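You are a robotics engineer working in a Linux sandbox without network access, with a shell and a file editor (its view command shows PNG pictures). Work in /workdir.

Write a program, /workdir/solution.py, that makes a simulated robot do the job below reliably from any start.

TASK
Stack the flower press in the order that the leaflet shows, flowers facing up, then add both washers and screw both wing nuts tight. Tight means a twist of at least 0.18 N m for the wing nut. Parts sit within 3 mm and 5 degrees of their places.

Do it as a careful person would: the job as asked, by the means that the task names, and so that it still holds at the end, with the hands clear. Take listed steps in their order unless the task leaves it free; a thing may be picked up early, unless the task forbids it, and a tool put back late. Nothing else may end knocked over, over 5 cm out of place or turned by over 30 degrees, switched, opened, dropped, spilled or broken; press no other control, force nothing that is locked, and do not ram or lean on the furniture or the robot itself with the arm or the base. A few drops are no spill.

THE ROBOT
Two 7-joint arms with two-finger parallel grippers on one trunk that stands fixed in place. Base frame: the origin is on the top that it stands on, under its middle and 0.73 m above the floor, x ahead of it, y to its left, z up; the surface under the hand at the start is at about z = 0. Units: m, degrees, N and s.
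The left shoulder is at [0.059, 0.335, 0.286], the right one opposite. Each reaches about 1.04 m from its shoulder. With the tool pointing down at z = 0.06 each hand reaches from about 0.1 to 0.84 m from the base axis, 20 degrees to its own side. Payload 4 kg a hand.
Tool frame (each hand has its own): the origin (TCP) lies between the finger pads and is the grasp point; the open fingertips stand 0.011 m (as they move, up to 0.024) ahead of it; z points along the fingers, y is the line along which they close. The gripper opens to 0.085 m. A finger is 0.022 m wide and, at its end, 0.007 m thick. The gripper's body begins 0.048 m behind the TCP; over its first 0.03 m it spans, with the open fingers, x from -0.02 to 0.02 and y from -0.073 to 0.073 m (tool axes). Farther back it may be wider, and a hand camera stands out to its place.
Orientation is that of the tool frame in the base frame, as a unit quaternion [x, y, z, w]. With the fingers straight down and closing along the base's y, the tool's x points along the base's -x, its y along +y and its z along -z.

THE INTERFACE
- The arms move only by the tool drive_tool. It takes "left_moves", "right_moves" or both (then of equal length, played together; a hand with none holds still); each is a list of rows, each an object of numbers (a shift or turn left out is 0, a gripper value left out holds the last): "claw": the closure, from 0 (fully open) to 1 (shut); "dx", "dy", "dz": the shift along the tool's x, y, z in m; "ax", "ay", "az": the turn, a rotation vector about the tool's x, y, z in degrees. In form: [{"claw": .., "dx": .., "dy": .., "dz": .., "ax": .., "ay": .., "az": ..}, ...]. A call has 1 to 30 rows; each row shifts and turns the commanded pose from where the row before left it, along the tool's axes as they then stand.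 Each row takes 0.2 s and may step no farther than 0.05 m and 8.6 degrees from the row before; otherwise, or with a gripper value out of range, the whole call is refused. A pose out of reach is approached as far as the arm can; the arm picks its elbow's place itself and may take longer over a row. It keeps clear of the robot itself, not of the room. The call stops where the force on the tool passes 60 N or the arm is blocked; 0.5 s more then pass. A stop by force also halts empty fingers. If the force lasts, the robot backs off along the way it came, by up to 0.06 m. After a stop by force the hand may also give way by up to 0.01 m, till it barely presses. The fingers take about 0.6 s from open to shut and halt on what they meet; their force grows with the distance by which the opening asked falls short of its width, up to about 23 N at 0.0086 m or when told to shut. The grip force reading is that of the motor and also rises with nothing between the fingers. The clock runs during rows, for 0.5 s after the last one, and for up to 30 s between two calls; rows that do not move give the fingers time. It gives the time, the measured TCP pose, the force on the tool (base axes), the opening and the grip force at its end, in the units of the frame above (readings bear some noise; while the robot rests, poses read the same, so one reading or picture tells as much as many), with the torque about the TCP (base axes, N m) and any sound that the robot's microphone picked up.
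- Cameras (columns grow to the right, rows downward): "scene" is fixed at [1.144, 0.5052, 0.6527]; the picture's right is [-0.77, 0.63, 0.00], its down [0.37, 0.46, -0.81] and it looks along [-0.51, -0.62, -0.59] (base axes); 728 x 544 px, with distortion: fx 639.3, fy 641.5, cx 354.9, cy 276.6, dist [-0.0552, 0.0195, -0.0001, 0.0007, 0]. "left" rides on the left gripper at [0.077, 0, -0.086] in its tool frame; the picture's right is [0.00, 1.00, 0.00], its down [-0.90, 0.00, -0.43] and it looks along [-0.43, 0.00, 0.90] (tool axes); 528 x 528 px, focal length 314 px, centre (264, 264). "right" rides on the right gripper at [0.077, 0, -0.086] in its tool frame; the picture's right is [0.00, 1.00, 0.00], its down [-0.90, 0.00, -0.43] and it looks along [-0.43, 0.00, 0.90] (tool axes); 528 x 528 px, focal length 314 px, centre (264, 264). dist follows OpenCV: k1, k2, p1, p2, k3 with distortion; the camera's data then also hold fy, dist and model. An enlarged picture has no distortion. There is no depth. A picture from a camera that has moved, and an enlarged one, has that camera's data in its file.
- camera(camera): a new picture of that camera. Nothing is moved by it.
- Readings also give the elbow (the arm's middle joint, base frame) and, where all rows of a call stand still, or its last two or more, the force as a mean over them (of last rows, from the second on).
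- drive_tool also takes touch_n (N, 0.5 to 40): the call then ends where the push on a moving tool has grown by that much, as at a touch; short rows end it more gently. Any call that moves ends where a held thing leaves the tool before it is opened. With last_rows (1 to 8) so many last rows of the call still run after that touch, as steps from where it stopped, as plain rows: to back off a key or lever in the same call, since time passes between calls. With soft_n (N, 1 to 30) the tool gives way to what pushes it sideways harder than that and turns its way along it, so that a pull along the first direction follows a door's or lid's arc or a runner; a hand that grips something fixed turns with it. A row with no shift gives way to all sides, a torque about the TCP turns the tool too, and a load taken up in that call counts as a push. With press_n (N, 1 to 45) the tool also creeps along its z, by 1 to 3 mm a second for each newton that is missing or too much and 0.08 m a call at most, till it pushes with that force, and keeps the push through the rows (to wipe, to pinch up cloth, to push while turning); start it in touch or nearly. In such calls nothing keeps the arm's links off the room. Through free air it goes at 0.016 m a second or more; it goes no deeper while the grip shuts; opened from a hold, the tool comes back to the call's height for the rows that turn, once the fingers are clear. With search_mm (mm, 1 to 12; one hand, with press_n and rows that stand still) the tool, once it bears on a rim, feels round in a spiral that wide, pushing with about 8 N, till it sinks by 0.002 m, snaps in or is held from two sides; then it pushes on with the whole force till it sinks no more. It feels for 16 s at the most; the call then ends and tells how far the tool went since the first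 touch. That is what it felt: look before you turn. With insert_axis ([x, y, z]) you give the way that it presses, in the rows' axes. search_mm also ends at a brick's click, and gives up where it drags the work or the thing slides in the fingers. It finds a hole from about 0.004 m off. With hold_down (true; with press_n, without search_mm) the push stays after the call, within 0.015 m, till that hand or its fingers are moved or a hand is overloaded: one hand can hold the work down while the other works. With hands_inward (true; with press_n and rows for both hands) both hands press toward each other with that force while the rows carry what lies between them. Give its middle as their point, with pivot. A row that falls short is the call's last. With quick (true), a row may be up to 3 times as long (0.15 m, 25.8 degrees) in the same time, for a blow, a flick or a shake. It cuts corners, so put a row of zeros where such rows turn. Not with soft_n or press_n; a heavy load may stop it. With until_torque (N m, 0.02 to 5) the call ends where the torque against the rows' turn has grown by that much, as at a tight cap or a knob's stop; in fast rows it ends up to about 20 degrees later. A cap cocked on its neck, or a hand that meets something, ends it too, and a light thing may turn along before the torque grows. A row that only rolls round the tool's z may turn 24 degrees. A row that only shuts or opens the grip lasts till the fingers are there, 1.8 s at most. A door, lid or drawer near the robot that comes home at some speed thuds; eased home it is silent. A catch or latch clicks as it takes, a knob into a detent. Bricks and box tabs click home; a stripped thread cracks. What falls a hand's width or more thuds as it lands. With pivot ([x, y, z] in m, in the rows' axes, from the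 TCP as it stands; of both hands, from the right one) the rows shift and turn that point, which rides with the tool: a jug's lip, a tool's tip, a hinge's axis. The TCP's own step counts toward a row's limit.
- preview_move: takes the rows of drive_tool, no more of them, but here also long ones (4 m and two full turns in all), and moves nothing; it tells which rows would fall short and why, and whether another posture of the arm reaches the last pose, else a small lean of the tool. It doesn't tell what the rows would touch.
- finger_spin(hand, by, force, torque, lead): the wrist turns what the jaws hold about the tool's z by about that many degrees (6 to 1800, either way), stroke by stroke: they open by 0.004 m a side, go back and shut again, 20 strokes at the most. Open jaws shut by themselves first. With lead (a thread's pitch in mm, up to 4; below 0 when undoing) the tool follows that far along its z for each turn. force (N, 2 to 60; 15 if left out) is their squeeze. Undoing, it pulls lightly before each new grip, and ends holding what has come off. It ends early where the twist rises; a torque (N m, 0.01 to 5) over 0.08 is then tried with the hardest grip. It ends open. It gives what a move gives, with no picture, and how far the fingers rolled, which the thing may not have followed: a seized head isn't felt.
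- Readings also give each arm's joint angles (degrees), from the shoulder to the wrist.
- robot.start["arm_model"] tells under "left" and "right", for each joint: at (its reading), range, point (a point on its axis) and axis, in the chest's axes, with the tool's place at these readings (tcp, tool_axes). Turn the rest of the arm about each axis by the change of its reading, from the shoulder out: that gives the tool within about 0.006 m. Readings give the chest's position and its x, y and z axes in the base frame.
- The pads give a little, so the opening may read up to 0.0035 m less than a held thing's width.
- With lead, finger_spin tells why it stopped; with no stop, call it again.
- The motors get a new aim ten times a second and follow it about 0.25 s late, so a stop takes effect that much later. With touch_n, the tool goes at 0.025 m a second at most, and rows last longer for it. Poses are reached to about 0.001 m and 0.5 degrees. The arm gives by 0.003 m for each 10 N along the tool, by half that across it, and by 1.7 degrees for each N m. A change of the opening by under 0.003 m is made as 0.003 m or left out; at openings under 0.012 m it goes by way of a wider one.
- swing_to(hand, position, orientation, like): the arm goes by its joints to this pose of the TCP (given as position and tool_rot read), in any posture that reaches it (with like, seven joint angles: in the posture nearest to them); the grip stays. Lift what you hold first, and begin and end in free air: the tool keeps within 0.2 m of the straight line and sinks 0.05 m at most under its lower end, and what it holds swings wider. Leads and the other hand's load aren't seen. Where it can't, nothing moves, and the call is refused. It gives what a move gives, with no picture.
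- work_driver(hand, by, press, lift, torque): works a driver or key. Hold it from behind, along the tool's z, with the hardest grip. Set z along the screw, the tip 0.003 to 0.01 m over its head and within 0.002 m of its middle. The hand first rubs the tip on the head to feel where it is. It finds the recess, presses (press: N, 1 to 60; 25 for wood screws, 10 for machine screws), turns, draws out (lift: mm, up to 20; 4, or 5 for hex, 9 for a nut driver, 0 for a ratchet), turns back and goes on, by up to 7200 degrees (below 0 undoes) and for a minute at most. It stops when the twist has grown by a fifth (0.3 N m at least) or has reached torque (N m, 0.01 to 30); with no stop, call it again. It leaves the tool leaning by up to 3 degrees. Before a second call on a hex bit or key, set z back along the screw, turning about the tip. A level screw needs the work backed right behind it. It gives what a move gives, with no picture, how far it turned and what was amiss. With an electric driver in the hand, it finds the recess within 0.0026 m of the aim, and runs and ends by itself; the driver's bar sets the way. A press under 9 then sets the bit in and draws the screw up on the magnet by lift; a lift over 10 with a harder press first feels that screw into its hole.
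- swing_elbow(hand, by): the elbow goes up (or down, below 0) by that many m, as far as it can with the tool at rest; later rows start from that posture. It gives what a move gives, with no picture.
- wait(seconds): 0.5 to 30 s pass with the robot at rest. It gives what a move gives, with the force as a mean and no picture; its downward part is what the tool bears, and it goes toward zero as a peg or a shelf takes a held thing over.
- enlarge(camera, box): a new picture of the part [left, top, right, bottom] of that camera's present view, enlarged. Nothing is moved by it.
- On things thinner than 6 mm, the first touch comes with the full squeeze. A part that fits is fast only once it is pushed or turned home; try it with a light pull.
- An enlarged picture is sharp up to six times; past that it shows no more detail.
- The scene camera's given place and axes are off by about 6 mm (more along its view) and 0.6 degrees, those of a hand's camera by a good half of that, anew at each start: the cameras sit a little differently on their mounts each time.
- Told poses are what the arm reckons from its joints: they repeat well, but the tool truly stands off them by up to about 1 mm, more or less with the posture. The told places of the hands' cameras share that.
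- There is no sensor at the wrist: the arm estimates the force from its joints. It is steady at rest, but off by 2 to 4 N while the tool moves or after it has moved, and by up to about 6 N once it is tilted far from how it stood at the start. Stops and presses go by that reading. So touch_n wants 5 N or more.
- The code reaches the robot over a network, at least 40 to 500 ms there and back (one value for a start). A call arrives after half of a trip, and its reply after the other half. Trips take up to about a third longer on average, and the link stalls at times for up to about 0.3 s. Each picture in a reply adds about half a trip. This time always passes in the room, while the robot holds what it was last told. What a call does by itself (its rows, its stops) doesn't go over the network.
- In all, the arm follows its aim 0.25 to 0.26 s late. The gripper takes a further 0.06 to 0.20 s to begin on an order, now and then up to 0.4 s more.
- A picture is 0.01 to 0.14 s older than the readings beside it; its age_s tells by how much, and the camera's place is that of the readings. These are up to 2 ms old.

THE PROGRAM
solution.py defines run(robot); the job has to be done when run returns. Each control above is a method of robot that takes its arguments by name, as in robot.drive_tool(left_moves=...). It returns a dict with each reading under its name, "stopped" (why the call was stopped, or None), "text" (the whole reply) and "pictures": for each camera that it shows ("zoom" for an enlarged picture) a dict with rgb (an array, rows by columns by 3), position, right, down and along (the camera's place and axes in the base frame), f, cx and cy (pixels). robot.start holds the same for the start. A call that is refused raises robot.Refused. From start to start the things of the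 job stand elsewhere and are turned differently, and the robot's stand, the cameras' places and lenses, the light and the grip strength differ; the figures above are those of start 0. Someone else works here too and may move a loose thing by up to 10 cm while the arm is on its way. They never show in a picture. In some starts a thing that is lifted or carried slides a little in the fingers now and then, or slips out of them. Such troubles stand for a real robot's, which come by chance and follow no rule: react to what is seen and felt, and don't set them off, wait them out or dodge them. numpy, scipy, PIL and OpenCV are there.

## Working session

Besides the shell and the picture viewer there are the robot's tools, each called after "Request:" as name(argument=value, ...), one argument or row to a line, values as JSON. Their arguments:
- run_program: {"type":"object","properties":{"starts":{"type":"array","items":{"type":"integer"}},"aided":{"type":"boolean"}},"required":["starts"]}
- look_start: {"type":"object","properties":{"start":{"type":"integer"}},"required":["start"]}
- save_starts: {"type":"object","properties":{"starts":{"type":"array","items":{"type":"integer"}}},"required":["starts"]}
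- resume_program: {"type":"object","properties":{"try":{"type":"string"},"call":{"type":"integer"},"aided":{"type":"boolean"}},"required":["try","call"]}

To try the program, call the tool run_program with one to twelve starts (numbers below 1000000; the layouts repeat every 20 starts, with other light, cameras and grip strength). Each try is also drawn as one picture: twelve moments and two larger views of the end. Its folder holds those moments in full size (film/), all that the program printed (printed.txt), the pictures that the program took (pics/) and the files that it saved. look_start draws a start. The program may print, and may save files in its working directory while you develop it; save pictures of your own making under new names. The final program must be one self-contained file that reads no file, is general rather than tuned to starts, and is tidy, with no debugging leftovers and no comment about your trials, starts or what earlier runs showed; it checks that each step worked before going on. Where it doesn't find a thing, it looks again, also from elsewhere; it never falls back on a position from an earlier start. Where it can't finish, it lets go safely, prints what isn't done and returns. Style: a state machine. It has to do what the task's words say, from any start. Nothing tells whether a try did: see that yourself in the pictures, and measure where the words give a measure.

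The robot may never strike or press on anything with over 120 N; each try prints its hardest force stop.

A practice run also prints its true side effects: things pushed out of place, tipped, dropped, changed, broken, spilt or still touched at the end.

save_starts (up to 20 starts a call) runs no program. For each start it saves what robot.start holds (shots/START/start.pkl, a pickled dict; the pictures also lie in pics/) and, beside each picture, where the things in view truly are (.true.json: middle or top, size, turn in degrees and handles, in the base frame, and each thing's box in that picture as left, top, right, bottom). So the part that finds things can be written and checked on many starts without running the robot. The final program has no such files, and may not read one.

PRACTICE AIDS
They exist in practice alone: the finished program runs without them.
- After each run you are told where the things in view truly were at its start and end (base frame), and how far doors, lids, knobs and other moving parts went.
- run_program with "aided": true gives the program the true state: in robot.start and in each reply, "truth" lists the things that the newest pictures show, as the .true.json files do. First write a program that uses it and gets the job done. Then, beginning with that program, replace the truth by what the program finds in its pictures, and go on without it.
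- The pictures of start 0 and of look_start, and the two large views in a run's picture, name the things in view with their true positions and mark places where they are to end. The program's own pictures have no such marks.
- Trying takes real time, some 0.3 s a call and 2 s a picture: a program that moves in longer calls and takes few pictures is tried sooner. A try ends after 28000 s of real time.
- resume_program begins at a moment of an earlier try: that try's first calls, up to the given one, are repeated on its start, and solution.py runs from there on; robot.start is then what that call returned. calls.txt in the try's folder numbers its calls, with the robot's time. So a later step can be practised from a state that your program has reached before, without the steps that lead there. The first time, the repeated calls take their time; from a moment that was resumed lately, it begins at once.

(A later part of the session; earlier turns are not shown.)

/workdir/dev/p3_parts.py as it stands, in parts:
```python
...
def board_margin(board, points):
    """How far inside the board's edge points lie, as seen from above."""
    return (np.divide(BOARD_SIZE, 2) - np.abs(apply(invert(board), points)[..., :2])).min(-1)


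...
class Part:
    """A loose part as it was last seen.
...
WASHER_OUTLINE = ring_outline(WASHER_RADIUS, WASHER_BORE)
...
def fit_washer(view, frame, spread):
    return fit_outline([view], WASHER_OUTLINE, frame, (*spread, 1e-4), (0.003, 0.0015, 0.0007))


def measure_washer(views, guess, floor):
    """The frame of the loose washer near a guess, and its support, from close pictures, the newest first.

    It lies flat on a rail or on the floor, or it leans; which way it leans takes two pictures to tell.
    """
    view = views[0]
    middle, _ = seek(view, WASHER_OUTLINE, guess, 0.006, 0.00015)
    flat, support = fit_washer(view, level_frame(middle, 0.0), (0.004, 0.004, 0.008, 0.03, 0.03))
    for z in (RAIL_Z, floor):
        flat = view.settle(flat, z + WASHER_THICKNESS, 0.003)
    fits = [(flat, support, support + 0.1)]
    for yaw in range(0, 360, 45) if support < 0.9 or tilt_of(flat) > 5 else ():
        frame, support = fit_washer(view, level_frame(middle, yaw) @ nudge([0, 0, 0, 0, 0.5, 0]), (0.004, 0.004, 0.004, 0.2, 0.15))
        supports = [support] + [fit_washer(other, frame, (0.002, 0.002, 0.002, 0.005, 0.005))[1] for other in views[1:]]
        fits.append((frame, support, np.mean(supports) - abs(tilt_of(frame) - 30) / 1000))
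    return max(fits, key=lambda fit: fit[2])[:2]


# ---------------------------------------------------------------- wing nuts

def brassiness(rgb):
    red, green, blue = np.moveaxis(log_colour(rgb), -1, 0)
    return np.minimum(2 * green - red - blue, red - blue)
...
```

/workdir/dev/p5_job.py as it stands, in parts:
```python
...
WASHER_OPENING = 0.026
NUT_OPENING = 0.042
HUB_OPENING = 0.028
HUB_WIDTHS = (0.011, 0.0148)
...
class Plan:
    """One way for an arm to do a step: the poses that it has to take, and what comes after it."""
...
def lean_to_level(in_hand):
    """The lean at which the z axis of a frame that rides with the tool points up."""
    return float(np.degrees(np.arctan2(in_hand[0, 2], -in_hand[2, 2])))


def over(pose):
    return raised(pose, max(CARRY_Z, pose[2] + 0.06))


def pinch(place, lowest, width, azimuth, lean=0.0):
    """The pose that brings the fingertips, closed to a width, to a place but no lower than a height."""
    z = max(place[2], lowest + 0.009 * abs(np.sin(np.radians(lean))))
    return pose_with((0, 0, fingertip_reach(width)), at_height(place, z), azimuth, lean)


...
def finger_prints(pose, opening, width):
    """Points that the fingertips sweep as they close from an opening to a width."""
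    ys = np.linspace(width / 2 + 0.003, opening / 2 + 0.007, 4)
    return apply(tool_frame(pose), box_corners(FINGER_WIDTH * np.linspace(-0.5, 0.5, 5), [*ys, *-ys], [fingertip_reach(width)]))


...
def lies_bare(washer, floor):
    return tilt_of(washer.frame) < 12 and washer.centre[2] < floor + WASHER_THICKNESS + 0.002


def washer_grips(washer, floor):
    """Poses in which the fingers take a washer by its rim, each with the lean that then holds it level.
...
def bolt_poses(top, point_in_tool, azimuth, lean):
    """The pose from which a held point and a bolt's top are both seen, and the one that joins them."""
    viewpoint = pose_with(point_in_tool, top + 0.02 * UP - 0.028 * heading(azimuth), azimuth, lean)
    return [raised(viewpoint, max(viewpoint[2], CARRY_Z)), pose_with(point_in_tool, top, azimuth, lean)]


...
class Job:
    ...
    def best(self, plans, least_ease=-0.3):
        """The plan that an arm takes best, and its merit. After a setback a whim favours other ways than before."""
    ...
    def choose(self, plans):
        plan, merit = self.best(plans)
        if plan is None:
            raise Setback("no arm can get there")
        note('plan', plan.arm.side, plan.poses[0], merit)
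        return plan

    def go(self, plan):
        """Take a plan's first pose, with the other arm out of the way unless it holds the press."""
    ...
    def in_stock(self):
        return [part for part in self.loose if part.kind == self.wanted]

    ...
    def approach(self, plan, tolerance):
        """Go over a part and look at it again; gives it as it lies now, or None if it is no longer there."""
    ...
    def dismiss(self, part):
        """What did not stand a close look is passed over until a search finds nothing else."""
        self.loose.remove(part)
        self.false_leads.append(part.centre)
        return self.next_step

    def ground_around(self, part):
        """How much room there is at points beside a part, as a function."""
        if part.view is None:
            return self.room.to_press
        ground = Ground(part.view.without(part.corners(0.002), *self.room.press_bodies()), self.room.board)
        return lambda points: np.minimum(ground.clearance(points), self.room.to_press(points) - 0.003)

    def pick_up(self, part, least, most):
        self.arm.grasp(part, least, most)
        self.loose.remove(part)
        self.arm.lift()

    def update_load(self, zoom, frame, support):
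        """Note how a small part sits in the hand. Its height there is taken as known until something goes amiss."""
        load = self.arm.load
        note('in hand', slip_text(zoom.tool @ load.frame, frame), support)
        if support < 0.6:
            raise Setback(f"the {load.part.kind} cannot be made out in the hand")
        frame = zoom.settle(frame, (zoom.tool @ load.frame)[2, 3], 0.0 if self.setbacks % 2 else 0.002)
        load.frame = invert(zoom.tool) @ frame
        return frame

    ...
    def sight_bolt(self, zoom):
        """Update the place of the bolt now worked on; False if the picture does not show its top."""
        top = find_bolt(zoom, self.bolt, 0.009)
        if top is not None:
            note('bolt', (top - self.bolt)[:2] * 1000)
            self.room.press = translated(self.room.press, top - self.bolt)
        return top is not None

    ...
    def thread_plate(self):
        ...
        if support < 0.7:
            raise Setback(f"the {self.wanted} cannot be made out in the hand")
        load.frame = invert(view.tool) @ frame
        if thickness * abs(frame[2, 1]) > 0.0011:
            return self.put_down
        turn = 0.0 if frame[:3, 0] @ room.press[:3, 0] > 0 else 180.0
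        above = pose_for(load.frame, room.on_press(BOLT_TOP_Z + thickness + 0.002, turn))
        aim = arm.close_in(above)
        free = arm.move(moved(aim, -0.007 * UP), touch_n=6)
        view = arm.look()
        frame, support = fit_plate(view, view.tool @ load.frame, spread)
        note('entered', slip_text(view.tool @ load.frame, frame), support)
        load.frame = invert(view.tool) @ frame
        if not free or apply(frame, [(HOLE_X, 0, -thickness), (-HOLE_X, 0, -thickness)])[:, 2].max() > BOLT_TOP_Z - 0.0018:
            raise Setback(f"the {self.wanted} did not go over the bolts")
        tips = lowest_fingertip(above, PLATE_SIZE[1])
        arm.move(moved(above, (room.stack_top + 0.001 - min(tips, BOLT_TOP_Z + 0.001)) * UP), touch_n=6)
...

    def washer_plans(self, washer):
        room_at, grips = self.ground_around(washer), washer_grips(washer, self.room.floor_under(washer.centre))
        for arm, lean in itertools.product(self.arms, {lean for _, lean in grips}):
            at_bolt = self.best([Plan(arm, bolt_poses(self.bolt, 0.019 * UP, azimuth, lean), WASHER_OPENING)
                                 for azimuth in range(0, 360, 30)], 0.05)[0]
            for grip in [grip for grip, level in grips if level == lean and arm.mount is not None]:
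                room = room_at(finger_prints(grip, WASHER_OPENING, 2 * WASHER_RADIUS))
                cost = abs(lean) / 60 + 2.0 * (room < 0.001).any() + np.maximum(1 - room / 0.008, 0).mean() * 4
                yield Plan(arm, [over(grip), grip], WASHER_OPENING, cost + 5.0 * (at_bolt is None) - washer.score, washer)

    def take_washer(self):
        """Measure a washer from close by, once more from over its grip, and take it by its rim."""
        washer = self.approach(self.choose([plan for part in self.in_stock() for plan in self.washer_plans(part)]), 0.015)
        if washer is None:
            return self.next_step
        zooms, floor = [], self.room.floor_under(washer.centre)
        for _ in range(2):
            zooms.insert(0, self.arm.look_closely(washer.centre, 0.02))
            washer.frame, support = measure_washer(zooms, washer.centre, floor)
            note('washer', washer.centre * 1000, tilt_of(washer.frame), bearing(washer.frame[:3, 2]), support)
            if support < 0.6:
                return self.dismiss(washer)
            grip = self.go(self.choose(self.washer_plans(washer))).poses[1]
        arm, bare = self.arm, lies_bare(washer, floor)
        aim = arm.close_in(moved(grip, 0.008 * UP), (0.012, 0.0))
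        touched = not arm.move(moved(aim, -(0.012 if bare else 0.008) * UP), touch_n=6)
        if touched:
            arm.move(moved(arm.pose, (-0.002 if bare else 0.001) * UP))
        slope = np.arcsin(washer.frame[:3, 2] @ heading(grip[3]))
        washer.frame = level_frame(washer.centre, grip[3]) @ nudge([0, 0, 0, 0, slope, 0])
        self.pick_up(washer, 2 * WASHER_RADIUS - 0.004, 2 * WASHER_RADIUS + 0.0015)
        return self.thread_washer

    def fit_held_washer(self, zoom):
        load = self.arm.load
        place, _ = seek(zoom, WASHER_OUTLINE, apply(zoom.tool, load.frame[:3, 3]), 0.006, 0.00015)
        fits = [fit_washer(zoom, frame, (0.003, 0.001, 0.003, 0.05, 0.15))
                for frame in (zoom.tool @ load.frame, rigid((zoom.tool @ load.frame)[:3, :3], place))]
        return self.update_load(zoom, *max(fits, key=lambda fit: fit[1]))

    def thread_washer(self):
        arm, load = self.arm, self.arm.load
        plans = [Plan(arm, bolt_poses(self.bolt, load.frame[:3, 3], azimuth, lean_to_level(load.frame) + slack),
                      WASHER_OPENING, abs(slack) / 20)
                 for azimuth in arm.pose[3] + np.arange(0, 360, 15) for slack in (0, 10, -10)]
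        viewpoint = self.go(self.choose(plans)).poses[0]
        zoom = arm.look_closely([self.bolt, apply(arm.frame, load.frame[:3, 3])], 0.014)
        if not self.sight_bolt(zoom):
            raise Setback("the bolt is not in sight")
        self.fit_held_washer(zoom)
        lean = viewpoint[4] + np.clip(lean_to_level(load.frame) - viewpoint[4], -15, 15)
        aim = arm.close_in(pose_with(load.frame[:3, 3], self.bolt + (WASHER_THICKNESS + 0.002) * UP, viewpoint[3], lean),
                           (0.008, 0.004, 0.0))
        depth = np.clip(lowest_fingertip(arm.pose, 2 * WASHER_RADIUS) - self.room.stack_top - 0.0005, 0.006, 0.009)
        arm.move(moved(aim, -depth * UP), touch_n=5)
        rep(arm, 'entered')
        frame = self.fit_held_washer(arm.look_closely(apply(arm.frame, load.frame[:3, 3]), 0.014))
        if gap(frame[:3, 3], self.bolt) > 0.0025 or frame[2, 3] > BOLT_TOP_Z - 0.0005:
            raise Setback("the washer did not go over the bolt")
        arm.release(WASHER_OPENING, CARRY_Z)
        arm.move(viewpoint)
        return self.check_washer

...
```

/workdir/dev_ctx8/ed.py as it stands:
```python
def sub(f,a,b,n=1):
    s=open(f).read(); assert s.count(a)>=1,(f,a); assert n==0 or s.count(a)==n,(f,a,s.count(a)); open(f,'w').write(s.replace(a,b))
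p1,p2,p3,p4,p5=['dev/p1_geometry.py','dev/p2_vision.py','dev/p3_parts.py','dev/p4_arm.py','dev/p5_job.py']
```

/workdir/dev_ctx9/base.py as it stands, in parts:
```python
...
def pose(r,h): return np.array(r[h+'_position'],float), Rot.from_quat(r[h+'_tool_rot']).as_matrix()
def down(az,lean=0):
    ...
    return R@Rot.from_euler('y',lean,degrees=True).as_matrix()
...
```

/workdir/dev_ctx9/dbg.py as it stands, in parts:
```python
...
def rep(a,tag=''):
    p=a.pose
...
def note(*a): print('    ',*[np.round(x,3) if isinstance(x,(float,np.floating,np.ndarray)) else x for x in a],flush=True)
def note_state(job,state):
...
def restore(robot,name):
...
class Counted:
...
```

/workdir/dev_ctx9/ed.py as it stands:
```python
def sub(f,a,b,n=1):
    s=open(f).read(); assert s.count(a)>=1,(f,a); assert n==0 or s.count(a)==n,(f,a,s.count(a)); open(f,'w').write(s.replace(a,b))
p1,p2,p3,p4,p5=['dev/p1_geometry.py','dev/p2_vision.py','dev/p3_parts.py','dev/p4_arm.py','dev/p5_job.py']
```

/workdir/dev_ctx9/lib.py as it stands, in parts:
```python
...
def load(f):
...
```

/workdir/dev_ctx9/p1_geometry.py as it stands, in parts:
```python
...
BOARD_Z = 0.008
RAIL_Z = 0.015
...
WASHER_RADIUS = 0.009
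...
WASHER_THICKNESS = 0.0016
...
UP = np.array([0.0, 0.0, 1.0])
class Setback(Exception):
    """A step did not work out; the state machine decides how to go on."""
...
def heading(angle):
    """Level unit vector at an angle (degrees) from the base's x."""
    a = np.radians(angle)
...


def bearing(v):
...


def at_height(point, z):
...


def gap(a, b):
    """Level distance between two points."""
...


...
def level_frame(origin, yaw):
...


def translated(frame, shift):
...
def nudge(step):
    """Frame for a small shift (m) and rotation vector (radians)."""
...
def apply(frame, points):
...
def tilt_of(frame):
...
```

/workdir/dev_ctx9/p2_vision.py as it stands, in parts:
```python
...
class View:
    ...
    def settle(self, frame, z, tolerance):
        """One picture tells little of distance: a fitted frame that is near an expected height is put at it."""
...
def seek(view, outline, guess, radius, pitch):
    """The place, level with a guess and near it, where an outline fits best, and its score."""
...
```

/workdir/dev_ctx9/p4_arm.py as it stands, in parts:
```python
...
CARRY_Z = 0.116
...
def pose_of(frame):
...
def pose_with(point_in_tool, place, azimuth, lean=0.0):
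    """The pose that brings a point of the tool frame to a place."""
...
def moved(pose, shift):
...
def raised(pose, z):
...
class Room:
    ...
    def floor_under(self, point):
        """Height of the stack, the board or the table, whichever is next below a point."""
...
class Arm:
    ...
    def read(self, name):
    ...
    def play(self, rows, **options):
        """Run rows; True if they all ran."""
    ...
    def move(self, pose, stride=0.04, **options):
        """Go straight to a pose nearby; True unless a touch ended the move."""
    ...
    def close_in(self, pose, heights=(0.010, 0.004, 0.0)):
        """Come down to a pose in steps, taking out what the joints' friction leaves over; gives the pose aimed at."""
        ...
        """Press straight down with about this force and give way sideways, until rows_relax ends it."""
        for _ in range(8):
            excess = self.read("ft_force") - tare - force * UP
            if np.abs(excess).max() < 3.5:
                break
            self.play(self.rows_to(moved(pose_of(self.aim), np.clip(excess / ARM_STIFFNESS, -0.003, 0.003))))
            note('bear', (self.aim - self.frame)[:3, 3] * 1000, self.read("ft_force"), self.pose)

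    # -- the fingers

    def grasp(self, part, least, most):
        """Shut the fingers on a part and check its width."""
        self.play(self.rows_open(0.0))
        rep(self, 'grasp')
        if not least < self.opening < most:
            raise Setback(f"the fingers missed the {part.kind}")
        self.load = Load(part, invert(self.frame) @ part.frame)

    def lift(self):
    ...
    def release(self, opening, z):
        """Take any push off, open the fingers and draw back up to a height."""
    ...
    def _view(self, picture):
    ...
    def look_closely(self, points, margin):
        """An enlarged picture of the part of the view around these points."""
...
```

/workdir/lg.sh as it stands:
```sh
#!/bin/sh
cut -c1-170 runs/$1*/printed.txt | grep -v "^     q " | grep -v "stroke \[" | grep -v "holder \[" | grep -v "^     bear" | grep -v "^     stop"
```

```bash
cd /workdir; ./lg.sh 033_start116 | cut -c1-220; ls runs/033_start116/pics | tail -50 | grep png | tr '\n' ' '
```

```text
> search ('washer', 1) t 0 n 281 cpu 0
     plan left [   0.415    0.05     0.258 -134.       0.   ] 0.678
     stock washer 354,193,15.0 y0 t0 s0.82
> take_washer ('washer', 1) t 468.8 n 283 cpu 1
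     plan right [  0.351   0.19    0.116 220.    -10.   ] 1.176
     stock washer 355,191,15.0 y0 t0 s1.02
     washer [354.157 190.802  16.6  ] 0.018 48.643 1.0
     plan right [  0.351   0.188   0.116 220.    -10.   ] 1.508
     washer [354.173 190.842  16.6  ] 0.036 -89.134 1.0
     plan right [  0.351   0.188   0.116 220.    -10.   ] 1.508
     grasp r p [351.5 187.9  34.9] [-139.7  -10. ] err [-0.3  0.   0.1] F [-0.3, -0.2, 2.6] w 0.0176  
     ENTER 0 0 5
     plan right [   0.38     0.115    0.116 -139.612   -9.959] 0.7
     bolt [-0.473  0.015]
     in hand [0.8 0.9 1. ] [ 0.2  0.2 -0. ] 1.0
     entered r p [357.3  96.9  89.4] [-139.2   -9.5] err [-0.1  0.  -0.1] F [0.1, 0.7, 1.2] w 0.0164  
     sank 6.9 t 518.9
     ENTER 0.9 0 5
     bolt [-0.967 -0.539]
     in hand [1.1 0.  1. ] [-0.   0.1  0. ] 1.0
     entered r p [355.2  96.9  92.8] [-139.9   -9.9] err [0. 0. 0.] F [-0.6, 1.1, 1.6] w 0.0164 stopped in row 1 (right hand): the force on the tool changed by as much as
     sank 2.7 t 527.1
     ENTER 0.9 0 12
     bolt [ 0.031 -0.06 ]
     in hand [1.2 0.  1.2] [ 0.4  0.3 -0. ] 1.0
     entered r p [355.6  96.3  92.8] [-139.4   -9.5] err [ 0.4 -0.   4.3] F [-3.0, -3.0, 8.6] w 0.0164  
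     sank 2.5 t 533.9
     ENTER 0 0.9 5
     bolt [-0.003  0.048]
     in hand [1.3 0.  1.3] [-0.1  0.4 -0. ] 1.0
     entered r p [357.2  96.3  88.8] [-139.7   -8.8] err [0. 0. 0.] F [-0.1, 1.0, 1.3] w 0.0164 stopped in row 1 (right hand): the force on the tool changed by as much as
     sank 7.5 t 541.1
     ENTER 0 0.9 12
     bolt [-0.84  -0.936]
     in hand [1.4 0.  1.4] [-0.1 -0.  -0. ] 1.0
     entered r p [356.   94.9  89.1] [-139.4   -9.1] err [-0.6  0.1 -0.3] F [0.0, 0.7, 0.8] w 0.0164  
     sank 7.3 t 548.9
     ENTER -0.9 0 12
     bolt [-1.13  -1.586]
     in hand [1.3 0.  1.3] [-0.7  0.3  0. ] 1.0
     entered r p [355.3  94.5  89.2] [-139.4   -8.9] err [-0.2 -0.3 -0.3] F [0.0, -0.3, 1.1] w 0.0164  
     sank 6.9 t 555.7
     ENTER 0 -0.9 12
     bolt [-0.202 -0.432]
     in hand [1.4 0.  1.4] [-0.1 -0.  -0. ] 1.0
     entered r p [353.6  93.8  89.3] [-139.7   -8.7] err [-0.3 -0.5 -0.3] F [0.3, -0.4, 2.1] w 0.0164  
     sank 7.3 t 564.6
     ENTER 0 1.3 12
     bolt [-1.426 -0.867]
     in hand [1.5 0.  1.5] [ 0.   0.3 -0. ] 1.0
     entered r p [353.2  91.6  92.9] [-139.9   -8.6] err [-0.4 -0.1  3.3] F [1.7, -1.4, 7.5] w 0.0164  
     sank 3.6 t 573.6
     ENTER 1.3 0 12
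     bolt [ 0.143 -0.103]
     in hand [1.6 0.  1.6] [ 0.   0.2 -0. ] 1.0
     entered r p [352.   91.3  92.6] [-139.3   -8.5] err [ 0.1 -0.5  3.4] F [-0.8, -0.9, 7.2] w 0.0164  
     sank 3.7 t 580.7
     ENTER 0 1.3 s
     bolt [-0.176  0.327]
     in hand [1.4 0.  1.5] [0.2 0.6 0. ] 1.0
clock: 603.9
left_position: [0.3795, 0.6228, 0.3701]
left_tool_rot: [0.966, -0.257, -0.001, 0.0]
left_ft_force: [-0.4, -0.2, -0.3]
left_mean force: [-0.36, -0.39, -0.27]
left_torque: [-0.11, -0.09, 0.04]
left_gripper_width: 0.0848
left_grip_force: 0.0
left_joint angles: [-74.7, 23.4, -51.0, 74.1, 18.1, 90.7, 56.1]
left_elbow: [0.0949, 0.4892, 0.6739]
right_position: [0.3526, 0.0914, 0.0886]
right_tool_rot: [-0.337, 0.939, 0.02, 0.061]
right_ft_force: [4.8, 3.1, 7.4]
right_mean force: [0.41, 1.29, 8.68]
right_torque: [-0.22, 0.38, 0.1]
right_gripper_width: 0.0164
right_grip_force: 37.9
right_jo
     entered r p [352.6  91.4  88.6] [-140.5   -7.4] err [0. 0. 0.] F [4.8, 3.1, 7.4] w 0.0164  
     sank 7.5 t 603.9
     ENTER 2 0 s
     bolt [-2.064 -2.965]
     in hand [1.7 0.  1.7] [-0.3  0.   0. ] 1.0
clock: 629.6
left_position: [0.3795, 0.6228, 0.3701]
left_tool_rot: [0.966, -0.257, -0.001, 0.0]
left_ft_force: [-0.5, -0.5, -0.3]
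left_mean force: [-0.4, -0.43, -0.31]
left_torque: [-0.08, -0.12, 0.03]
left_gripper_width: 0.0848
left_grip_force: 0.1
left_joint angles: [-74.7, 23.3, -50.9, 74.1, 18.0, 90.7, 56.1]
left_elbow: [0.0949, 0.4882, 0.6742]
right_position: [0.3526, 0.0896, 0.0882]
right_tool_rot: [-0.351, 0.934, 0.023, 0.062]
right_ft_force: [1.8, 0.5, 8.2]
right_mean force: [-0.34, 0.38, 8.75]
right_torque: [-0.02, -0.08, -0.07]
right_gripper_width: 0.0164
right_grip_force: 37.6
righ
     entered r p [352.6  89.6  88.2] [-138.8   -7.6] err [0. 0. 0.] F [1.8, 0.5, 8.2] w 0.0164  
     sank 8.5 t 629.6
> thread_washer ('washer', 1) t 631.8 n 386 cpu 4
     plan right [   0.372    0.108    0.116 -140.34    -7.505] 0.7
     bolt [ 0.427 -1.576]
     in hand [1.7 0.  1.7] [0.2 0.2 0. ] 1.0
     entered r p [351.2  88.9  92.3] [-140.5   -7.2] err [0. 0. 0.] F [0.6, 0.0, 0.6] w 0.0164 stopped in row 1 (right hand): the force on the tool changed by as much as 
     in hand [1.5 0.  1.5] [-0.   0.4  0. ] 1.0
Setback the washer did not go over the bolt
> recover ('washer', 1) t 638.4 n 393 cpu 4
> thread_washer ('washer', 1) t 639.9 n 394 cpu 4
     plan right [   0.373    0.106    0.116 -140.662   -6.898] 0.7
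     bolt [-0.391 -0.643]
     in hand [1.5 0.  1.5] [ 0.   0.1 -0. ] 1.0
     entered r p [350.9  89.4  88.7] [-140.6   -6.7] err [-0.7 -0.3  0.2] F [2.1, 0.5, -0.2] w 0.0164  
     in hand [1.4 0.1 1.4] [ 0.1 -1.1 -0. ] 0.842
> check_washer ('washer', 1) t 651.0 n 405 cpu 4
     bolt [-0.171 -0.1  ]
     washer on the lid [-0.64  -0.084] 1.112
     STEP DONE 11 job406.pkl
> search ('washer', -1) t 651.0 n 406 cpu 4
     plan right [   0.257    0.203    0.258 -134.       0.   ] 0.695
     stock 
     plan right [ 0.573 -0.103  0.258 46.     0.   ] 0.655
     stock washer 553,-5,15.0 y0 t0 s0.90
> take_washer ('washer', -1) t 659.5 n 410 cpu 5
     plan left [  0.553  -0.005   0.116 350.      0.   ] -1.785
     stock washer 554,-4,15.0 y0 t0 s0.78
     washer [553.534  -4.024  15.022] 32.402 -46.012 1.0
     plan left [  0.559  -0.01    0.116 -46.012   0.   ] 0.596
     washer [553.708  -4.735  16.6  ] 8.028 -46.591 1.0
     plan left [  0.554  -0.005   0.116 290.      0.   ] -1.545
     grasp l p [554.   -4.8  40.9] [-69.8  -0.1] err [ 0.3 -0.4  0.6] F [-0.5, -0.6, 1.3] w 0.0  
Setback the fingers missed the washer
> recover ('washer', -1) t 682.5 n 422 cpu 6
> revisit_press ('washer', -1) t 684.9 n 424 cpu 6
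     plan left [  0.433   0.021   0.116 300.      0.   ] 0.698
> check_washer ('washer', -1) t 686.4 n 425 cpu 6
> locate_press ('washer', -1) t 686.4 n 426 cpu 6
     plan left [   0.4      0.043    0.258 -134.       0.   ] 0.682
     press [0.413 0.063 0.064] 155.266
     stock washer 555,-5,15.0 y0 t0 s0.71
> revisit_press ('washer', -1) t 689.6 n 428 cpu 7
     plan left [  0.487   0.059   0.116 240.      0.   ] 0.696
> check_washer ('washer', -1) t 693.5 n 429 cpu 7
     bolt [1.222 0.282]
     washer on the lid [ 3.19  -3.809] 0.244
> search ('washer', -1) t 693.5 n 430 cpu 7
     plan left [   0.554   -0.005    0.258 -134.       0.   ] 0.697
     stock washer 558,-6,15.0 y0 t0 s0.85
> take_washer ('washer', -1) t 695.6 n 432 cpu 8
     plan left [  0.558  -0.006   0.116 310.      0.   ] -1.421
     stock washer 560,-6,15.0 y0 t0 s0.91
     washer [558.172  -4.948   9.6  ] 0.328 121.659 1.0
     plan left [  0.557   0.002   0.116 280.     40.   ] -2.259
     washer [557.779  -4.656   9.6  ] 0.135 121.158 1.0
     plan left [  0.558   0.002   0.116 270.     40.   ] -2.476
     grasp l p [557.7   2.1  38.2] [-89.9  40. ] err [-0.4 -0.2 -0.2] F [-0.2, -1.1, 1.8] w 0.0  
Setback the fingers missed the washer
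     BARE 0
> thread_washer ('washer', -1) t 722.2 n 446 cpu 8
Traceback (most recent call last):
  File "solution.py", line 2402, in run
    until(job,job.thread_washer,['next_step'])
    ~~~~~^^^^^^^^^^^^^^^^^^^^^^^^^^^^^^^^^^^^^
  File "solution.py", line 2356, in until
    try: state=state()
               ~~~~~^^
  File "solution.py", line 1906, in thread_washer
    plans = [Plan(arm, bolt_poses(self.bolt, load.frame[:3, 3], azimuth, lean_to_level(load.frame) + slack),
                                             ^^^^^^^^^^
AttributeError: 'NoneType' object has no attribute 'frame'
369_zoom.png 376_zoom.png 385_zoom.png 392_zoom.png 401_zoom.png 411_zoom.png 418_zoom.png 426_zoom.png 436_zoom.png 442_zoom.png 445_zoom.png 451_zoom.png 455_zoom.png 457_right.png 459_right.png 462_left.png 463_zoom.png 466_zoom.png 476_zoom.png 478_left.png 480_zoom.png 482_left.png 484_left.png 485_zoom.png 487_zoom.png 
```

```bash
cd /workdir && cat > /tmp/edit2.py <<'E'
exec(open('dev/ed.py').read())
s=open(p3).read()
a=s.index('def measure_washer('); b=s.index('# ---------------------------------------------------------------- wing nuts')
s=s[:a]+'''def measure_washer(views, guess, floor):
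    """The frame of the loose washer near a guess, and its support, from close pictures, the newest first.

    It lies flat on a rail or on the floor, or it leans; which way it leans takes two pictures to tell.
    """
    def rated(frame, support):
        supports = [support] + [fit_washer(older, frame, (0.002, 0.002, 0.002, 0.005, 0.005))[1] for older in views[1:]]
        return np.mean(supports) - min(tilt_of(frame) / 100, 0.04 + abs(tilt_of(frame) - 30) / 1000), frame, support

    view = views[0]
    middle, _ = seek(view, WASHER_OUTLINE, guess, 0.006, 0.00015)
    flat, support = fit_washer(view, level_frame(middle, 0.0), (0.004, 0.004, 0.008, 0.03, 0.03))
    for z in (RAIL_Z, floor):
        flat = view.settle(flat, z + WASHER_THICKNESS, 0.003)
    fits = [rated(flat, support)]
    for yaw in range(0, 360, 45) if fits[0][0] < 0.8 or tilt_of(flat) > 4 else ():
        leaning = level_frame(middle, yaw) @ nudge([0, 0, 0, 0, 0.5, 0])
        fits.append(rated(*fit_washer(view, leaning, (0.004, 0.004, 0.004, 0.2, 0.15))))
    return max(fits, key=lambda fit: fit[0])[1:]


'''+s[b:]
open(p3,'w').write(s)
s=open(p5).read()
a=s.index('    def washer_plans('); b=s.index('    def fit_held_washer(')
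s=s[:a]+'''    def washer_plans(self, washer):
        """Ways to lift a washer, or to draw one that lies bare to where there is room for that."""
        floor, room_at, width = self.room.floor_under(washer.centre), self.ground_around(washer), 2 * WASHER_RADIUS
        grips, bare = washer_grips(washer, floor), lies_bare(washer, floor)
        for arm, lean in itertools.product(self.arms, {lean for _, lean in grips}):
            at_bolt = self.best([Plan(arm, bolt_poses(self.bolt, 0.019 * UP, azimuth, lean), WASHER_OPENING)
                                 for azimuth in range(0, 360, 30)], 0.05)[0]
            for grip in [grip for grip, level in grips if level == lean and arm.mount is not None]:
                room = room_at(finger_prints(pinch(washer.centre, 0.0, width, grip[3]) if bare else grip, WASHER_OPENING, width))
                room = np.where(floor > BOARD_Z, 1.0, room)
                cost = abs(lean) / 60 + 2.0 * (room < 0.001).any() + np.maximum(1 - room / 0.008, 0).mean() * 4
                yield Plan(arm, [over(grip), grip], WASHER_OPENING, cost + 5.0 * (at_bolt is None) - washer.score, washer, self.lift_washer)
        for arm, way, turn in itertools.product(self.arms, range(0, 360, 15), (90, -90)) if bare and floor == BOARD_Z else ():
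            track = washer.centre + np.outer(np.linspace(0.004, 0.004 + DRAG_LENGTH, 4), heading(way))
            grip = pinch(track[0], 0.0, 0.0, way + turn)
            room = np.minimum(room_at(track), board_margin(self.room.board, track))
            cost = 1.5 + 60 * np.maximum(np.linspace(0.013, 0.03, 4) - room, 0).sum()
            yield Plan(arm, [over(grip), grip], 0.0, cost - washer.score, washer, self.drag_washer)

    def take_washer(self):
        """Measure a washer from close by and again from over its grip, then bring the fingers down."""
        washer = self.approach(self.choose([plan for part in self.in_stock() for plan in self.washer_plans(part)]), 0.015)
        if washer is None:
            return self.next_step
        zooms, floor = [], self.room.floor_under(washer.centre)
        for _ in range(2):
            zooms.insert(0, self.arm.look_closely(washer.centre, 0.02))
            washer.frame, support = measure_washer(zooms, washer.centre, floor)
            note('washer', washer.centre * 1000, tilt_of(washer.frame), bearing(washer.frame[:3, 2]), support)
            if support < 0.6:
                return self.dismiss(washer)
            plan = self.go(self.choose(self.washer_plans(washer)))
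        arm, grip, bare = self.arm, plan.poses[1], lies_bare(washer, floor)
        aim = arm.close_in(moved(grip, 0.008 * UP), (0.012, 0.0))
        if not arm.move(moved(aim, -(0.012 if bare else 0.008) * UP), touch_n=6):
            if arm.pose[2] > grip[2] + 0.005:
                raise Setback("the fingers met something beside the washer")
            arm.move(moved(arm.pose, (-0.002 if bare else 0.001) * UP))
        slope = np.arcsin(washer.frame[:3, 2] @ heading(grip[3]))
        washer.frame = level_frame(washer.centre, grip[3]) @ nudge([0, 0, 0, 0, slope, 0])
        self.loose.sort(key=lambda part: part is not washer)
        return plan.then

    def drag_washer(self):
        """Draw the washer along under the shut fingertips, to the side on which they bear on it."""
        arm, washer, across = self.arm, self.loose[0], self.arm.frame[:3, 1]
        shift = at_height(across, 0.0) * np.copysign(DRAG_LENGTH, (arm.pose[:3] - washer.centre) @ across)
        arm.move(moved(pose_of(arm.aim), shift), stride=0.006)
        rep(arm, 'dragged')
        arm.release(0.0, CARRY_Z)
        washer.frame = translated(washer.frame, shift)
        return self.take_washer

    def lift_washer(self):
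        self.pick_up(self.loose[0], 2 * WASHER_RADIUS - 0.004, 2 * WASHER_RADIUS + 0.0015)
        return self.thread_washer

'''+s[b:]
open(p5,'w').write(s)
sub(p5,'NUT_OPENING = 0.042\n','DRAG_LENGTH = 0.024\nNUT_OPENING = 0.042\n')
sub(p5,'''        arm.move(moved(aim, -depth * UP), touch_n=5)
        rep(arm, 'entered')
        frame = self.fit_held_washer(arm.look_closely(apply(arm.frame, load.frame[:3, 3]), 0.014))
''','''        arm.move(moved(aim, -depth * UP), touch_n=6)
        rep(arm, 'entered')
        if arm.pose[2] > aim[2] - 0.005:
            arm.feel_for_hole()
            rep(arm, 'felt')
        zoom = arm.look_closely(apply(arm.frame, load.frame[:3, 3]), 0.016)
        self.sight_bolt(zoom)
        frame = self.fit_held_washer(zoom)
''')
sub(p4,'''    # -- the fingers

''','''    def feel_for_hole(self):
        """Push the load lightly straight down and feel round until it sinks; then take the push off."""
        self.play([{}], press_n=6, search_mm=2.5, insert_axis=(-self.frame[2, :3]).tolist())
        self.aim = self.frame
        self.move(moved(self.pose, 0.002 * UP))

    # -- the fingers

''')
sub(p5,'''        """Note how a small part sits in the hand. Its height there is taken as known until something goes amiss."""''','''        """Note how a small part sits in the hand. A picture tells little of its height, so what was known counts too."""''')
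sub(p5,'''        frame = zoom.settle(frame, (zoom.tool @ load.frame)[2, 3], 0.0 if self.setbacks % 2 else 0.002)
''','''        known, seen = (zoom.tool @ load.frame)[2, 3], frame[2, 3]
        frame = zoom.settle(frame, known + trust * (seen - known), 0.0 if self.setbacks % 2 else 0.002 * (1 - trust))
''')
sub(p5,'def update_load(self, zoom, frame, support):','def update_load(self, zoom, frame, support, trust=0.0):')
sub(p5,'return self.update_load(zoom, *max(fits, key=lambda fit: fit[1]))','return self.update_load(zoom, *max(fits, key=lambda fit: fit[1]), trust=0.5)')
sub(p5,'free = arm.move(moved(aim, -0.007 * UP), touch_n=6)','free = arm.move(moved(aim, -0.007 * UP), touch_n=12) and arm.pose[2] < aim[2] - 0.0048')
E
python /tmp/edit2.py && python /tmp/mw2.py | grep -v "^      " && cat > /tmp/mw3.py <<'E'
exec(open('dev/lib.py').read())
class R: start=None
job=restore(R,'runs/029_start116/job281.pkl')
def armview(job,f,k,opening=0.026):
    a=job.arms[k]; a.reading=dict(a.reading); a.reading[a.side+'_gripper_width']=opening
    return a._view(load(f))
P='runs/033_start116/pics/'
V=[armview(job,P+'%d_zoom.png'%n,0) for n in (463,466)]
place=at_height((.553,-.004),RAIL_Z)
def d(fit): return '%s t%.0f a%.0f s%.2f'%((fit[0][:3,3]*1000).round(1),tilt_of(fit[0]),bearing(fit[0][:3,2]),fit[1])
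for vs in ([V[0]],[V[1]],V,V[::-1]): print(d(measure_washer(vs,place,BOARD_Z)))
E
python /tmp/mw3.py
```

```text
0 eye [ 48.3616  57.9657 187.0276] [553.1  -4.   15.1] t33 a-45 s0.99 0.17
1 eye [ 47.1632  57.9671 186.7237] [553.3  -3.8  15.1] t33 a-45 s0.99 0.16
2 eye [-47.5541 -57.0769 186.7303] [553.1  -4.1  14.7] t34 a-45 s0.99 0.16
3 eye [ 47.7574  57.2764 187.4253] [553.2  -4.1  15.4] t33 a-45 s0.99 0.16
4 eye [ 73.2402 -12.8327 187.2252] [553.3  -3.8  15.1] t33 a-45 s1.00 0.14
runs/029_start116/pics/330_zoom.png [354.2 190.6  16.6] t0 a-13 s1.00
runs/031_start116/pics/351_zoom.png [304.  156.6   9.6] t0 a38 s1.00
runs/031_start116/pics/367_zoom.png [304.4 156.5   9.6] t0 a40 s1.00
[553.5  -4.   15. ] t33 a-46 s1.00
[553.3  -4.3  14.9] t34 a-43 s1.00
[553.5  -4.   15. ] t33 a-46 s1.00
[553.3  -4.3  14.9] t34 a-45 s1.00
```

```bash
cd /workdir && grep -h -A5 "^> start_nut" runs/02[2-9]*/printed.txt | grep "in hand"; echo; grep -h -A5 "^> thread_washer" runs/02[2-9]*/printed.txt | grep "in hand"; grep -h "nut on the bolt" runs/02[2-9]*/printed.txt
```

```text
     in hand [-1.3 -0.1  0.1] [0.7 1.  0.1] 0.982
     in hand [-0.3  0.1  0.2] [-0.3 -0.1  0.3] 1.0
     in hand [ 0.7  0.5 -0.2] [-0.6 -1.7  0.1] 1.0
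     in hand [ 1.  -0.1 -0.2] [-2.2 -1.9 -0.4] 1.0
     in hand [-0.5  0.  -0.4] [-0.1  0.1  0.3] 1.0
     in hand [-0.4  0.7  0.3] [-0.8 -0.6 -0.3] 0.982
     in hand [-0.9  1.7 -0.3] [ 1.1  0.6 -0.4] 1.0
     in hand [-0.9  1.2 -0.5] [ 0.7  0.6 -0.4] 1.0

     in hand [-0.9  0.5 -0.2] [0.3 0.2 0. ] 0.917
     in hand [0.8 0.  2.7] [-0.1 -1.9  0. ] 1.0
     in hand [-1.1 -0.1 -1.4] [-0.3  1.2  0. ] 1.0
     in hand [0.5 0.  0.6] [-0.  -0.6  0. ] 0.857
     in hand [-0.2 -0.3  1.3] [ 0.5 -1.4 -0. ] 0.967
     in hand [-0.9 -0.  -1.7] [ 0.1  4.5 -0. ] 0.933
     in hand [-0.5 -0.4  0.4] [-0.1  0.2 -0. ] 0.915
     in hand [0.7 0.4 0.6] [ 0.1  4.9 -0. ] 0.7
     in hand [ 0.3 -0.1  1.1] [-0.3 -0.4  0. ] 0.918
     in hand [0.7 0.5 1. ] [ 0.4 -0.5 -0. ] 0.933
     in hand [0.4 0.5 0.5] [-0.3 -0.1 -0. ] 1.0
     in hand [-0.  -0.1  0.7] [ 0.4  0.4 -0. ] 0.833
     in hand [-1.1  1.3  0. ] [-3.5 -6.8 -0. ] 0.982
     in hand [ 0.2 -0.1  0.2] [ 0.4 -0.3  0. ] 0.93
     in hand [-0.   0.  -0.1] [0.3 0.3 0. ] 1.0
     nut on the bolt [-0.212  0.553 -2.7  ]
     nut on the bolt [ 0.279  0.035 -2.499]
     nut on the bolt [ 0.945 -0.205 -2.899]
     nut on the bolt [ 0.484  0.094 -2.698]
     nut on the bolt [ 0.088 -0.255 -2.601]
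     nut on the bolt [-0.308 -0.026 -2.902]
     nut on the bolt [-0.455 -0.147 -2.801]
     nut on the bolt [-0.798  0.403 -2.492]
```

```bash
cd /workdir && python - <<'E'
exec(open('dev/ed.py').read())
sub(p5,'known + trust * (seen - known), 0.0 if self.setbacks % 2 else 0.002 * (1 - trust))','(known + seen) / 2, 0.0 if self.setbacks % 2 else 0.001)')
sub(p5,'def update_load(self, zoom, frame, support, trust=0.0):','def update_load(self, zoom, frame, support):')
sub(p5,', trust=0.5)',')')
E
cat > /tmp/x.py <<'E'
def until(job,state,stop):
    while state is not None and state.__name__ not in stop:
        note_state(job,state)
        try: state=state()
        except Setback as e:
            print('Setback',e); job.setbacks+=1; state=job.recover
            if job.setbacks>3: return None
    return state
def run(robot):
    job=restore(Counted(robot,281),'emb.pkl')
    job.loose=[p for p in job.loose if p.kind!='washer']+[Part('washer',level_frame((.553,-.004,RAIL_Z),0.))]
    until(job,job.take_washer,['thread_washer'])
    arm=job.arm
    rail=np.array([.5485,.0005,0]); down=heading(-46.)
    spots=[apply(job.room.board,(s*0.155,0.02,0)) for s in (1,-1)]
    spots=[min(spots,key=lambda c:gap(c,arm.pose)),np.array([.559,-.006,0])+0.002*down,np.array([.50,-.06,0]),np.array([.48,.02,0])]
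    for trial,spot in enumerate(spots):
        note('BARE',trial)
        load=arm.load
        if load is None: break
        job.fit_held_washer(arm.look_closely(apply(arm.frame,load.frame[:3,3]),0.014)); note('level at',lean_to_level(load.frame),load.frame[:3,3]*1000)
        azs=[-46,134] if trial==1 else range(0,360,20)
        plans=[Plan(arm,[raised(p,CARRY_Z),p],0.026) for az in azs for p in [pose_with(load.frame[:3,3],at_height(spot,BOARD_Z+0.0016),az,lean_to_level(load.frame))]]
        pose=job.go(job.choose(plans)).poses[1]
        arm.move(moved(pose,0.012*UP)); arm.move(moved(pose,-0.002*UP),touch_n=5)
        arm.release(WASHER_OPENING,CARRY_Z)
        job.loose=[Part('washer',level_frame(at_height(spot,RAIL_Z),0.))]; job.setbacks=0
        until(job,job.take_washer,['thread_washer']); arm=job.arm
    if arm.load: until(job,job.thread_washer,['next_step'])
E
./build.sh dev/dbg.py dev/_emb.py /tmp/x.py
```

```text
(no output)
```

Request:
resume_program(
  try="029_start116",
  call=281,
  aided=true,
)

```text
start 116: the program crashed; ended at 554 s after 68 calls; force stops 0; side effects: press washer is still touched; picture: runs/034_start116/film.png
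truly, at the start (base frame, m): press base middle [0.407, 0.053, 0.041], turned 135.0 degrees; cardboard spacer middle [0.688, -0.048, 0.017], turned 133.0 degrees; fern blotter middle [0.246, 0.274, 0.016], turned 136.0 degrees; cardboard spacer middle [0.186, 0.214, 0.017], turned 134.0 degrees; poppy blotter middle [0.628, -0.108, 0.016], turned 133.0 degrees; cardboard spacer middle [0.569, -0.17, 0.017], turned 136.0 degrees; marigold blotter middle [0.126, 0.154, 0.016], turned 134.0 degrees; cardboard spacer middle [0.306, 0.334, 0.017], turned 133.0 degrees; lavender blotter middle [0.507, -0.228, 0.016], turned 136.0 degrees; cardboard spacer middle [0.497, 0.143, 0.017], turned 134.0 degrees; press lid middle [0.551, -0.019, 0.02], turned -127.0 degrees; washer middle [0.354, 0.191, 0.016], turned 135.0 degrees; wing nut middle [0.391, -0.025, 0.015], turned 169.0 degrees; wing nut middle [0.403, 0.132, 0.015], turned -41.0 degrees; blue project board middle [0.407, 0.053, 0.008], turned 135.0 degrees; flower press leaflet middle [0.264, -0.212, 0.133], turned 135.0 degrees
truly, at the end (base frame, m): press base middle [0.407, 0.053, 0.041], turned 135.0 degrees; cardboard spacer middle [0.406, 0.052, 0.043], turned 135.0 degrees; fern blotter middle [0.407, 0.052, 0.027], turned 135.0 degrees; cardboard spacer middle [0.407, 0.052, 0.03], turned 135.0 degrees; poppy blotter middle [0.406, 0.053, 0.033], turned 135.0 degrees; cardboard spacer middle [0.407, 0.053, 0.037], turned 135.0 degrees; marigold blotter middle [0.407, 0.052, 0.04], turned 135.0 degrees; cardboard spacer middle [0.406, 0.052, 0.049], turned 135.0 degrees; lavender blotter middle [0.407, 0.052, 0.046], turned 135.0 degrees; cardboard spacer middle [0.406, 0.052, 0.024], turned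 135.0 degrees; press lid middle [0.407, 0.052, 0.057], turned 135.0 degrees; washer middle [0.52, -0.082, 0.091], turned 157.0 degrees; washer middle [0.354, 0.191, 0.016], turned 135.0 degrees; wing nut middle [0.393, -0.025, 0.015], turned 169.0 degrees; wing nut middle [0.405, 0.13, 0.015], turned -40.0 degrees; blue project board middle [0.407, 0.053, 0.008], turned 135.0 degrees
0.2 -0.2  4.9] F [-0.4, 0.2, 0.0] w 0.0256 stopped in row 1 (left hand): the force on the tool changed by as much as was asked; the c 
> lift_washer ('washer', 1) t 525.0 n 327 cpu 3
     grasp l p [513.5 -86.4  35.4] [50.2 40.3] err [ 0.4 -1.2  2.9] F [-0.9, -0.3, 5.4] w 0.0  
Setback the fingers missed the washer
> recover ('washer', 1) t 526.4 n 328 cpu 3
> revisit_press ('washer', 1) t 529.2 n 330 cpu 3
     plan left [ 0.347  0.075  0.116 60.     0.   ] 0.698
     q l [49, 26, 10, 115, -6, 40, -95] swivel -4 [ 0.1 -0.   1.5] [-0.3  0.2  0.5]
> check_washer ('washer', 1) t 531.9 n 331 cpu 4
     bolt [ 0.011 -0.045]
     washer on the lid [-3.349  3.409] 0.253
> search ('washer', 1) t 531.9 n 332 cpu 4
     plan left [ 0.514 -0.086  0.258 46.     0.   ] 0.697
     q l [45, 46, 8, 47, -5, 88, -86] swivel -4 [ 0.3 -0.  -0.5] [0.1 0.1 0.1]
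     stock washer 521,-82,15.0 y0 t0 s0.95 | washer 287,-254,15.0 y0 t0 s0.56
> take_washer ('washer', 1) t 534.6 n 334 cpu 4
     plan left [ 0.521 -0.082  0.116 50.     0.   ] 1.651
     q l [45, 51, 8, 62, -6, 67, -88] swivel -6 [ 1.3 -0.   0.2] [-0.3  0.1 -0.1]
     stock washer 521,-81,15.0 y0 t0 s0.91
     washer [519.809 -82.105   9.6  ] 0.259 142.088 1.0
     plan left [ 0.515 -0.087  0.116 50.    40.   ] 0.942
     q l [70, 63, 27, 53, 15, 78, -110] swivel -22 [ 0.4 -0.5  0.5] [ 0.2  0.1 -0.2]
     washer [520.283 -82.135   9.6  ] 0.141 167.125 1.0
     plan left [ 0.516 -0.087  0.116 50.    40.   ] 0.942
     q l [70, 63, 27, 53, 15, 78, -110] swivel -22 [ 0.1 -0.9  0.1] [ 0.2  0.1 -0.2]
     stop l p [515.3 -87.5  34.3] [50.2 39.8] err [-0.3  0.4  5.4] F [-1.0, 0.4, 0.8] w 0.0256 stopped in row 1 (left hand): the force on the tool changed by as much as was asked; the c 
> lift_washer ('washer', 1) t 550.4 n 346 cpu 5
     grasp l p [516.3 -88.1  34.6] [50.2 39.8] err [ 1.  -0.6  2.3] F [-1.5, -1.2, 3.7] w 0.0164  
     BARE 1
     in hand [-0.2 -0.4  1.1] [ 0.6 -2.4 -0. ] 1.0
     level at 37.394 [-10.325  -0.433  23.243]
Traceback (most recent call last):
  File "solution.py", line 2416, in run
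    pose=job.go(job.choose(plans)).poses[1]
                ~~~~~~~~~~^^^^^^^
  File "solution.py", line 1509, in choose
    raise Setback("no arm can get there")
<run_path>.Setback: no arm can get there
```

```bash
cd /workdir; ./lg.sh 034_start116 | cut -c1-160
```

```text
> take_washer ('washer', 1) t 0 n 281 cpu 0
     plan left [  0.553  -0.004   0.116 310.      0.   ] 1.699
     stock washer 554,-4,15.0 y0 t0 s0.84
     washer [553.548  -4.148  15.058] 32.794 -42.322 1.0
     plan left [  0.559  -0.01    0.116 -42.322   0.   ] 0.618
     washer [553.586  -4.03   15.085] 34.216 -44.585 1.0
     plan left [  0.559  -0.01    0.116 -44.585   0.   ] 0.599
> lift_washer ('washer', 1) t 476.3 n 290 cpu 1
     grasp l p [559.4  -9.4  33.2] [-44.9   0.4] err [0.4 0.  0.7] F [0.3, 0.5, 0.8] w 0.0164  
     BARE 0
     in hand [0.2 0.8 0. ] [-0.2 -3.  -0. ] 1.0
     level at 31.603 [-7.862 -0.528 18.084]
     plan left [ 0.51  -0.073  0.116  0.    31.603] 0.689
> take_washer ('washer', 1) t 487.9 n 298 cpu 2
     plan left [ 0.513 -0.072  0.116  0.     0.   ] 1.7
     stock washer 515,-73,15.0 y0 t0 s0.98
     washer [512.902 -73.271   9.6  ] 0.16 94.166 1.0
     plan left [ 0.507 -0.077  0.116 30.    40.   ] 1.004
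     washer [513.182 -73.868   9.6  ] 0.129 141.513 1.0
     plan left [ 0.507 -0.077  0.116 30.    40.   ] 1.012
> lift_washer ('washer', 1) t 502.5 n 310 cpu 2
     grasp l p [507.4 -77.9  35.3] [30.  39.8] err [ 0.3 -0.7  3.1] F [0.1, -1.0, 5.0] w 0.0  
Setback the fingers missed the washer
> recover ('washer', 1) t 504.0 n 311 cpu 2
> revisit_press ('washer', 1) t 507.1 n 313 cpu 2
     plan left [ 0.337  0.086  0.116 30.     0.   ] 0.7
> check_washer ('washer', 1) t 509.3 n 314 cpu 2
     bolt [-0.274  0.108]
     washer on the lid [-3.413  2.448] 0.199
> search ('washer', 1) t 509.3 n 315 cpu 2
     plan left [ 0.507 -0.078  0.258 46.     0.   ] 0.696
     stock washer 518,-79,15.0 y0 t0 s0.97 | washer 288,-256,15.0 y0 t0 s0.57
> take_washer ('washer', 1) t 511.9 n 317 cpu 3
     plan left [ 0.518 -0.079  0.116 50.     0.   ] 1.665
     stock washer 518,-79,15.0 y0 t0 s0.93
     washer [516.626 -79.72    9.6  ] 0.344 136.86 1.0
     plan left [ 0.512 -0.085  0.116 50.    40.   ] 0.961
     washer [517.135 -79.836   9.6  ] 0.167 159.48 1.0
     plan left [ 0.513 -0.085  0.116 50.    40.   ] 0.961
> lift_washer ('washer', 1) t 525.0 n 327 cpu 3
     grasp l p [513.5 -86.4  35.4] [50.2 40.3] err [ 0.4 -1.2  2.9] F [-0.9, -0.3, 5.4] w 0.0  
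Setback the fingers missed the washer
> recover ('washer', 1) t 526.4 n 328 cpu 3
> revisit_press ('washer', 1) t 529.2 n 330 cpu 3
     plan left [ 0.347  0.075  0.116 60.     0.   ] 0.698
> check_washer ('washer', 1) t 531.9 n 331 cpu 4
     bolt [ 0.011 -0.045]
     washer on the lid [-3.349  3.409] 0.253
> search ('washer', 1) t 531.9 n 332 cpu 4
     plan left [ 0.514 -0.086  0.258 46.     0.   ] 0.697
     stock washer 521,-82,15.0 y0 t0 s0.95 | washer 287,-254,15.0 y0 t0 s0.56
> take_washer ('washer', 1) t 534.6 n 334 cpu 4
     plan left [ 0.521 -0.082  0.116 50.     0.   ] 1.651
     stock washer 521,-81,15.0 y0 t0 s0.91
     washer [519.809 -82.105   9.6  ] 0.259 142.088 1.0
     plan left [ 0.515 -0.087  0.116 50.    40.   ] 0.942
     washer [520.283 -82.135   9.6  ] 0.141 167.125 1.0
     plan left [ 0.516 -0.087  0.116 50.    40.   ] 0.942
> lift_washer ('washer', 1) t 550.4 n 346 cpu 5
     grasp l p [516.3 -88.1  34.6] [50.2 39.8] err [ 1.  -0.6  2.3] F [-1.5, -1.2, 3.7] w 0.0164  
     BARE 1
     in hand [-0.2 -0.4  1.1] [ 0.6 -2.4 -0. ] 1.0
     level at 37.394 [-10.325  -0.433  23.243]
Traceback (most recent call last):
  File "solution.py", line 2416, in run
    pose=job.go(job.choose(plans)).poses[1]
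                ~~~~~~~~~~^^^^^^^
  File "solution.py", line 1509, in choose
    raise Setback("no arm can get there")
<run_path>.Setback: no arm can get there
```

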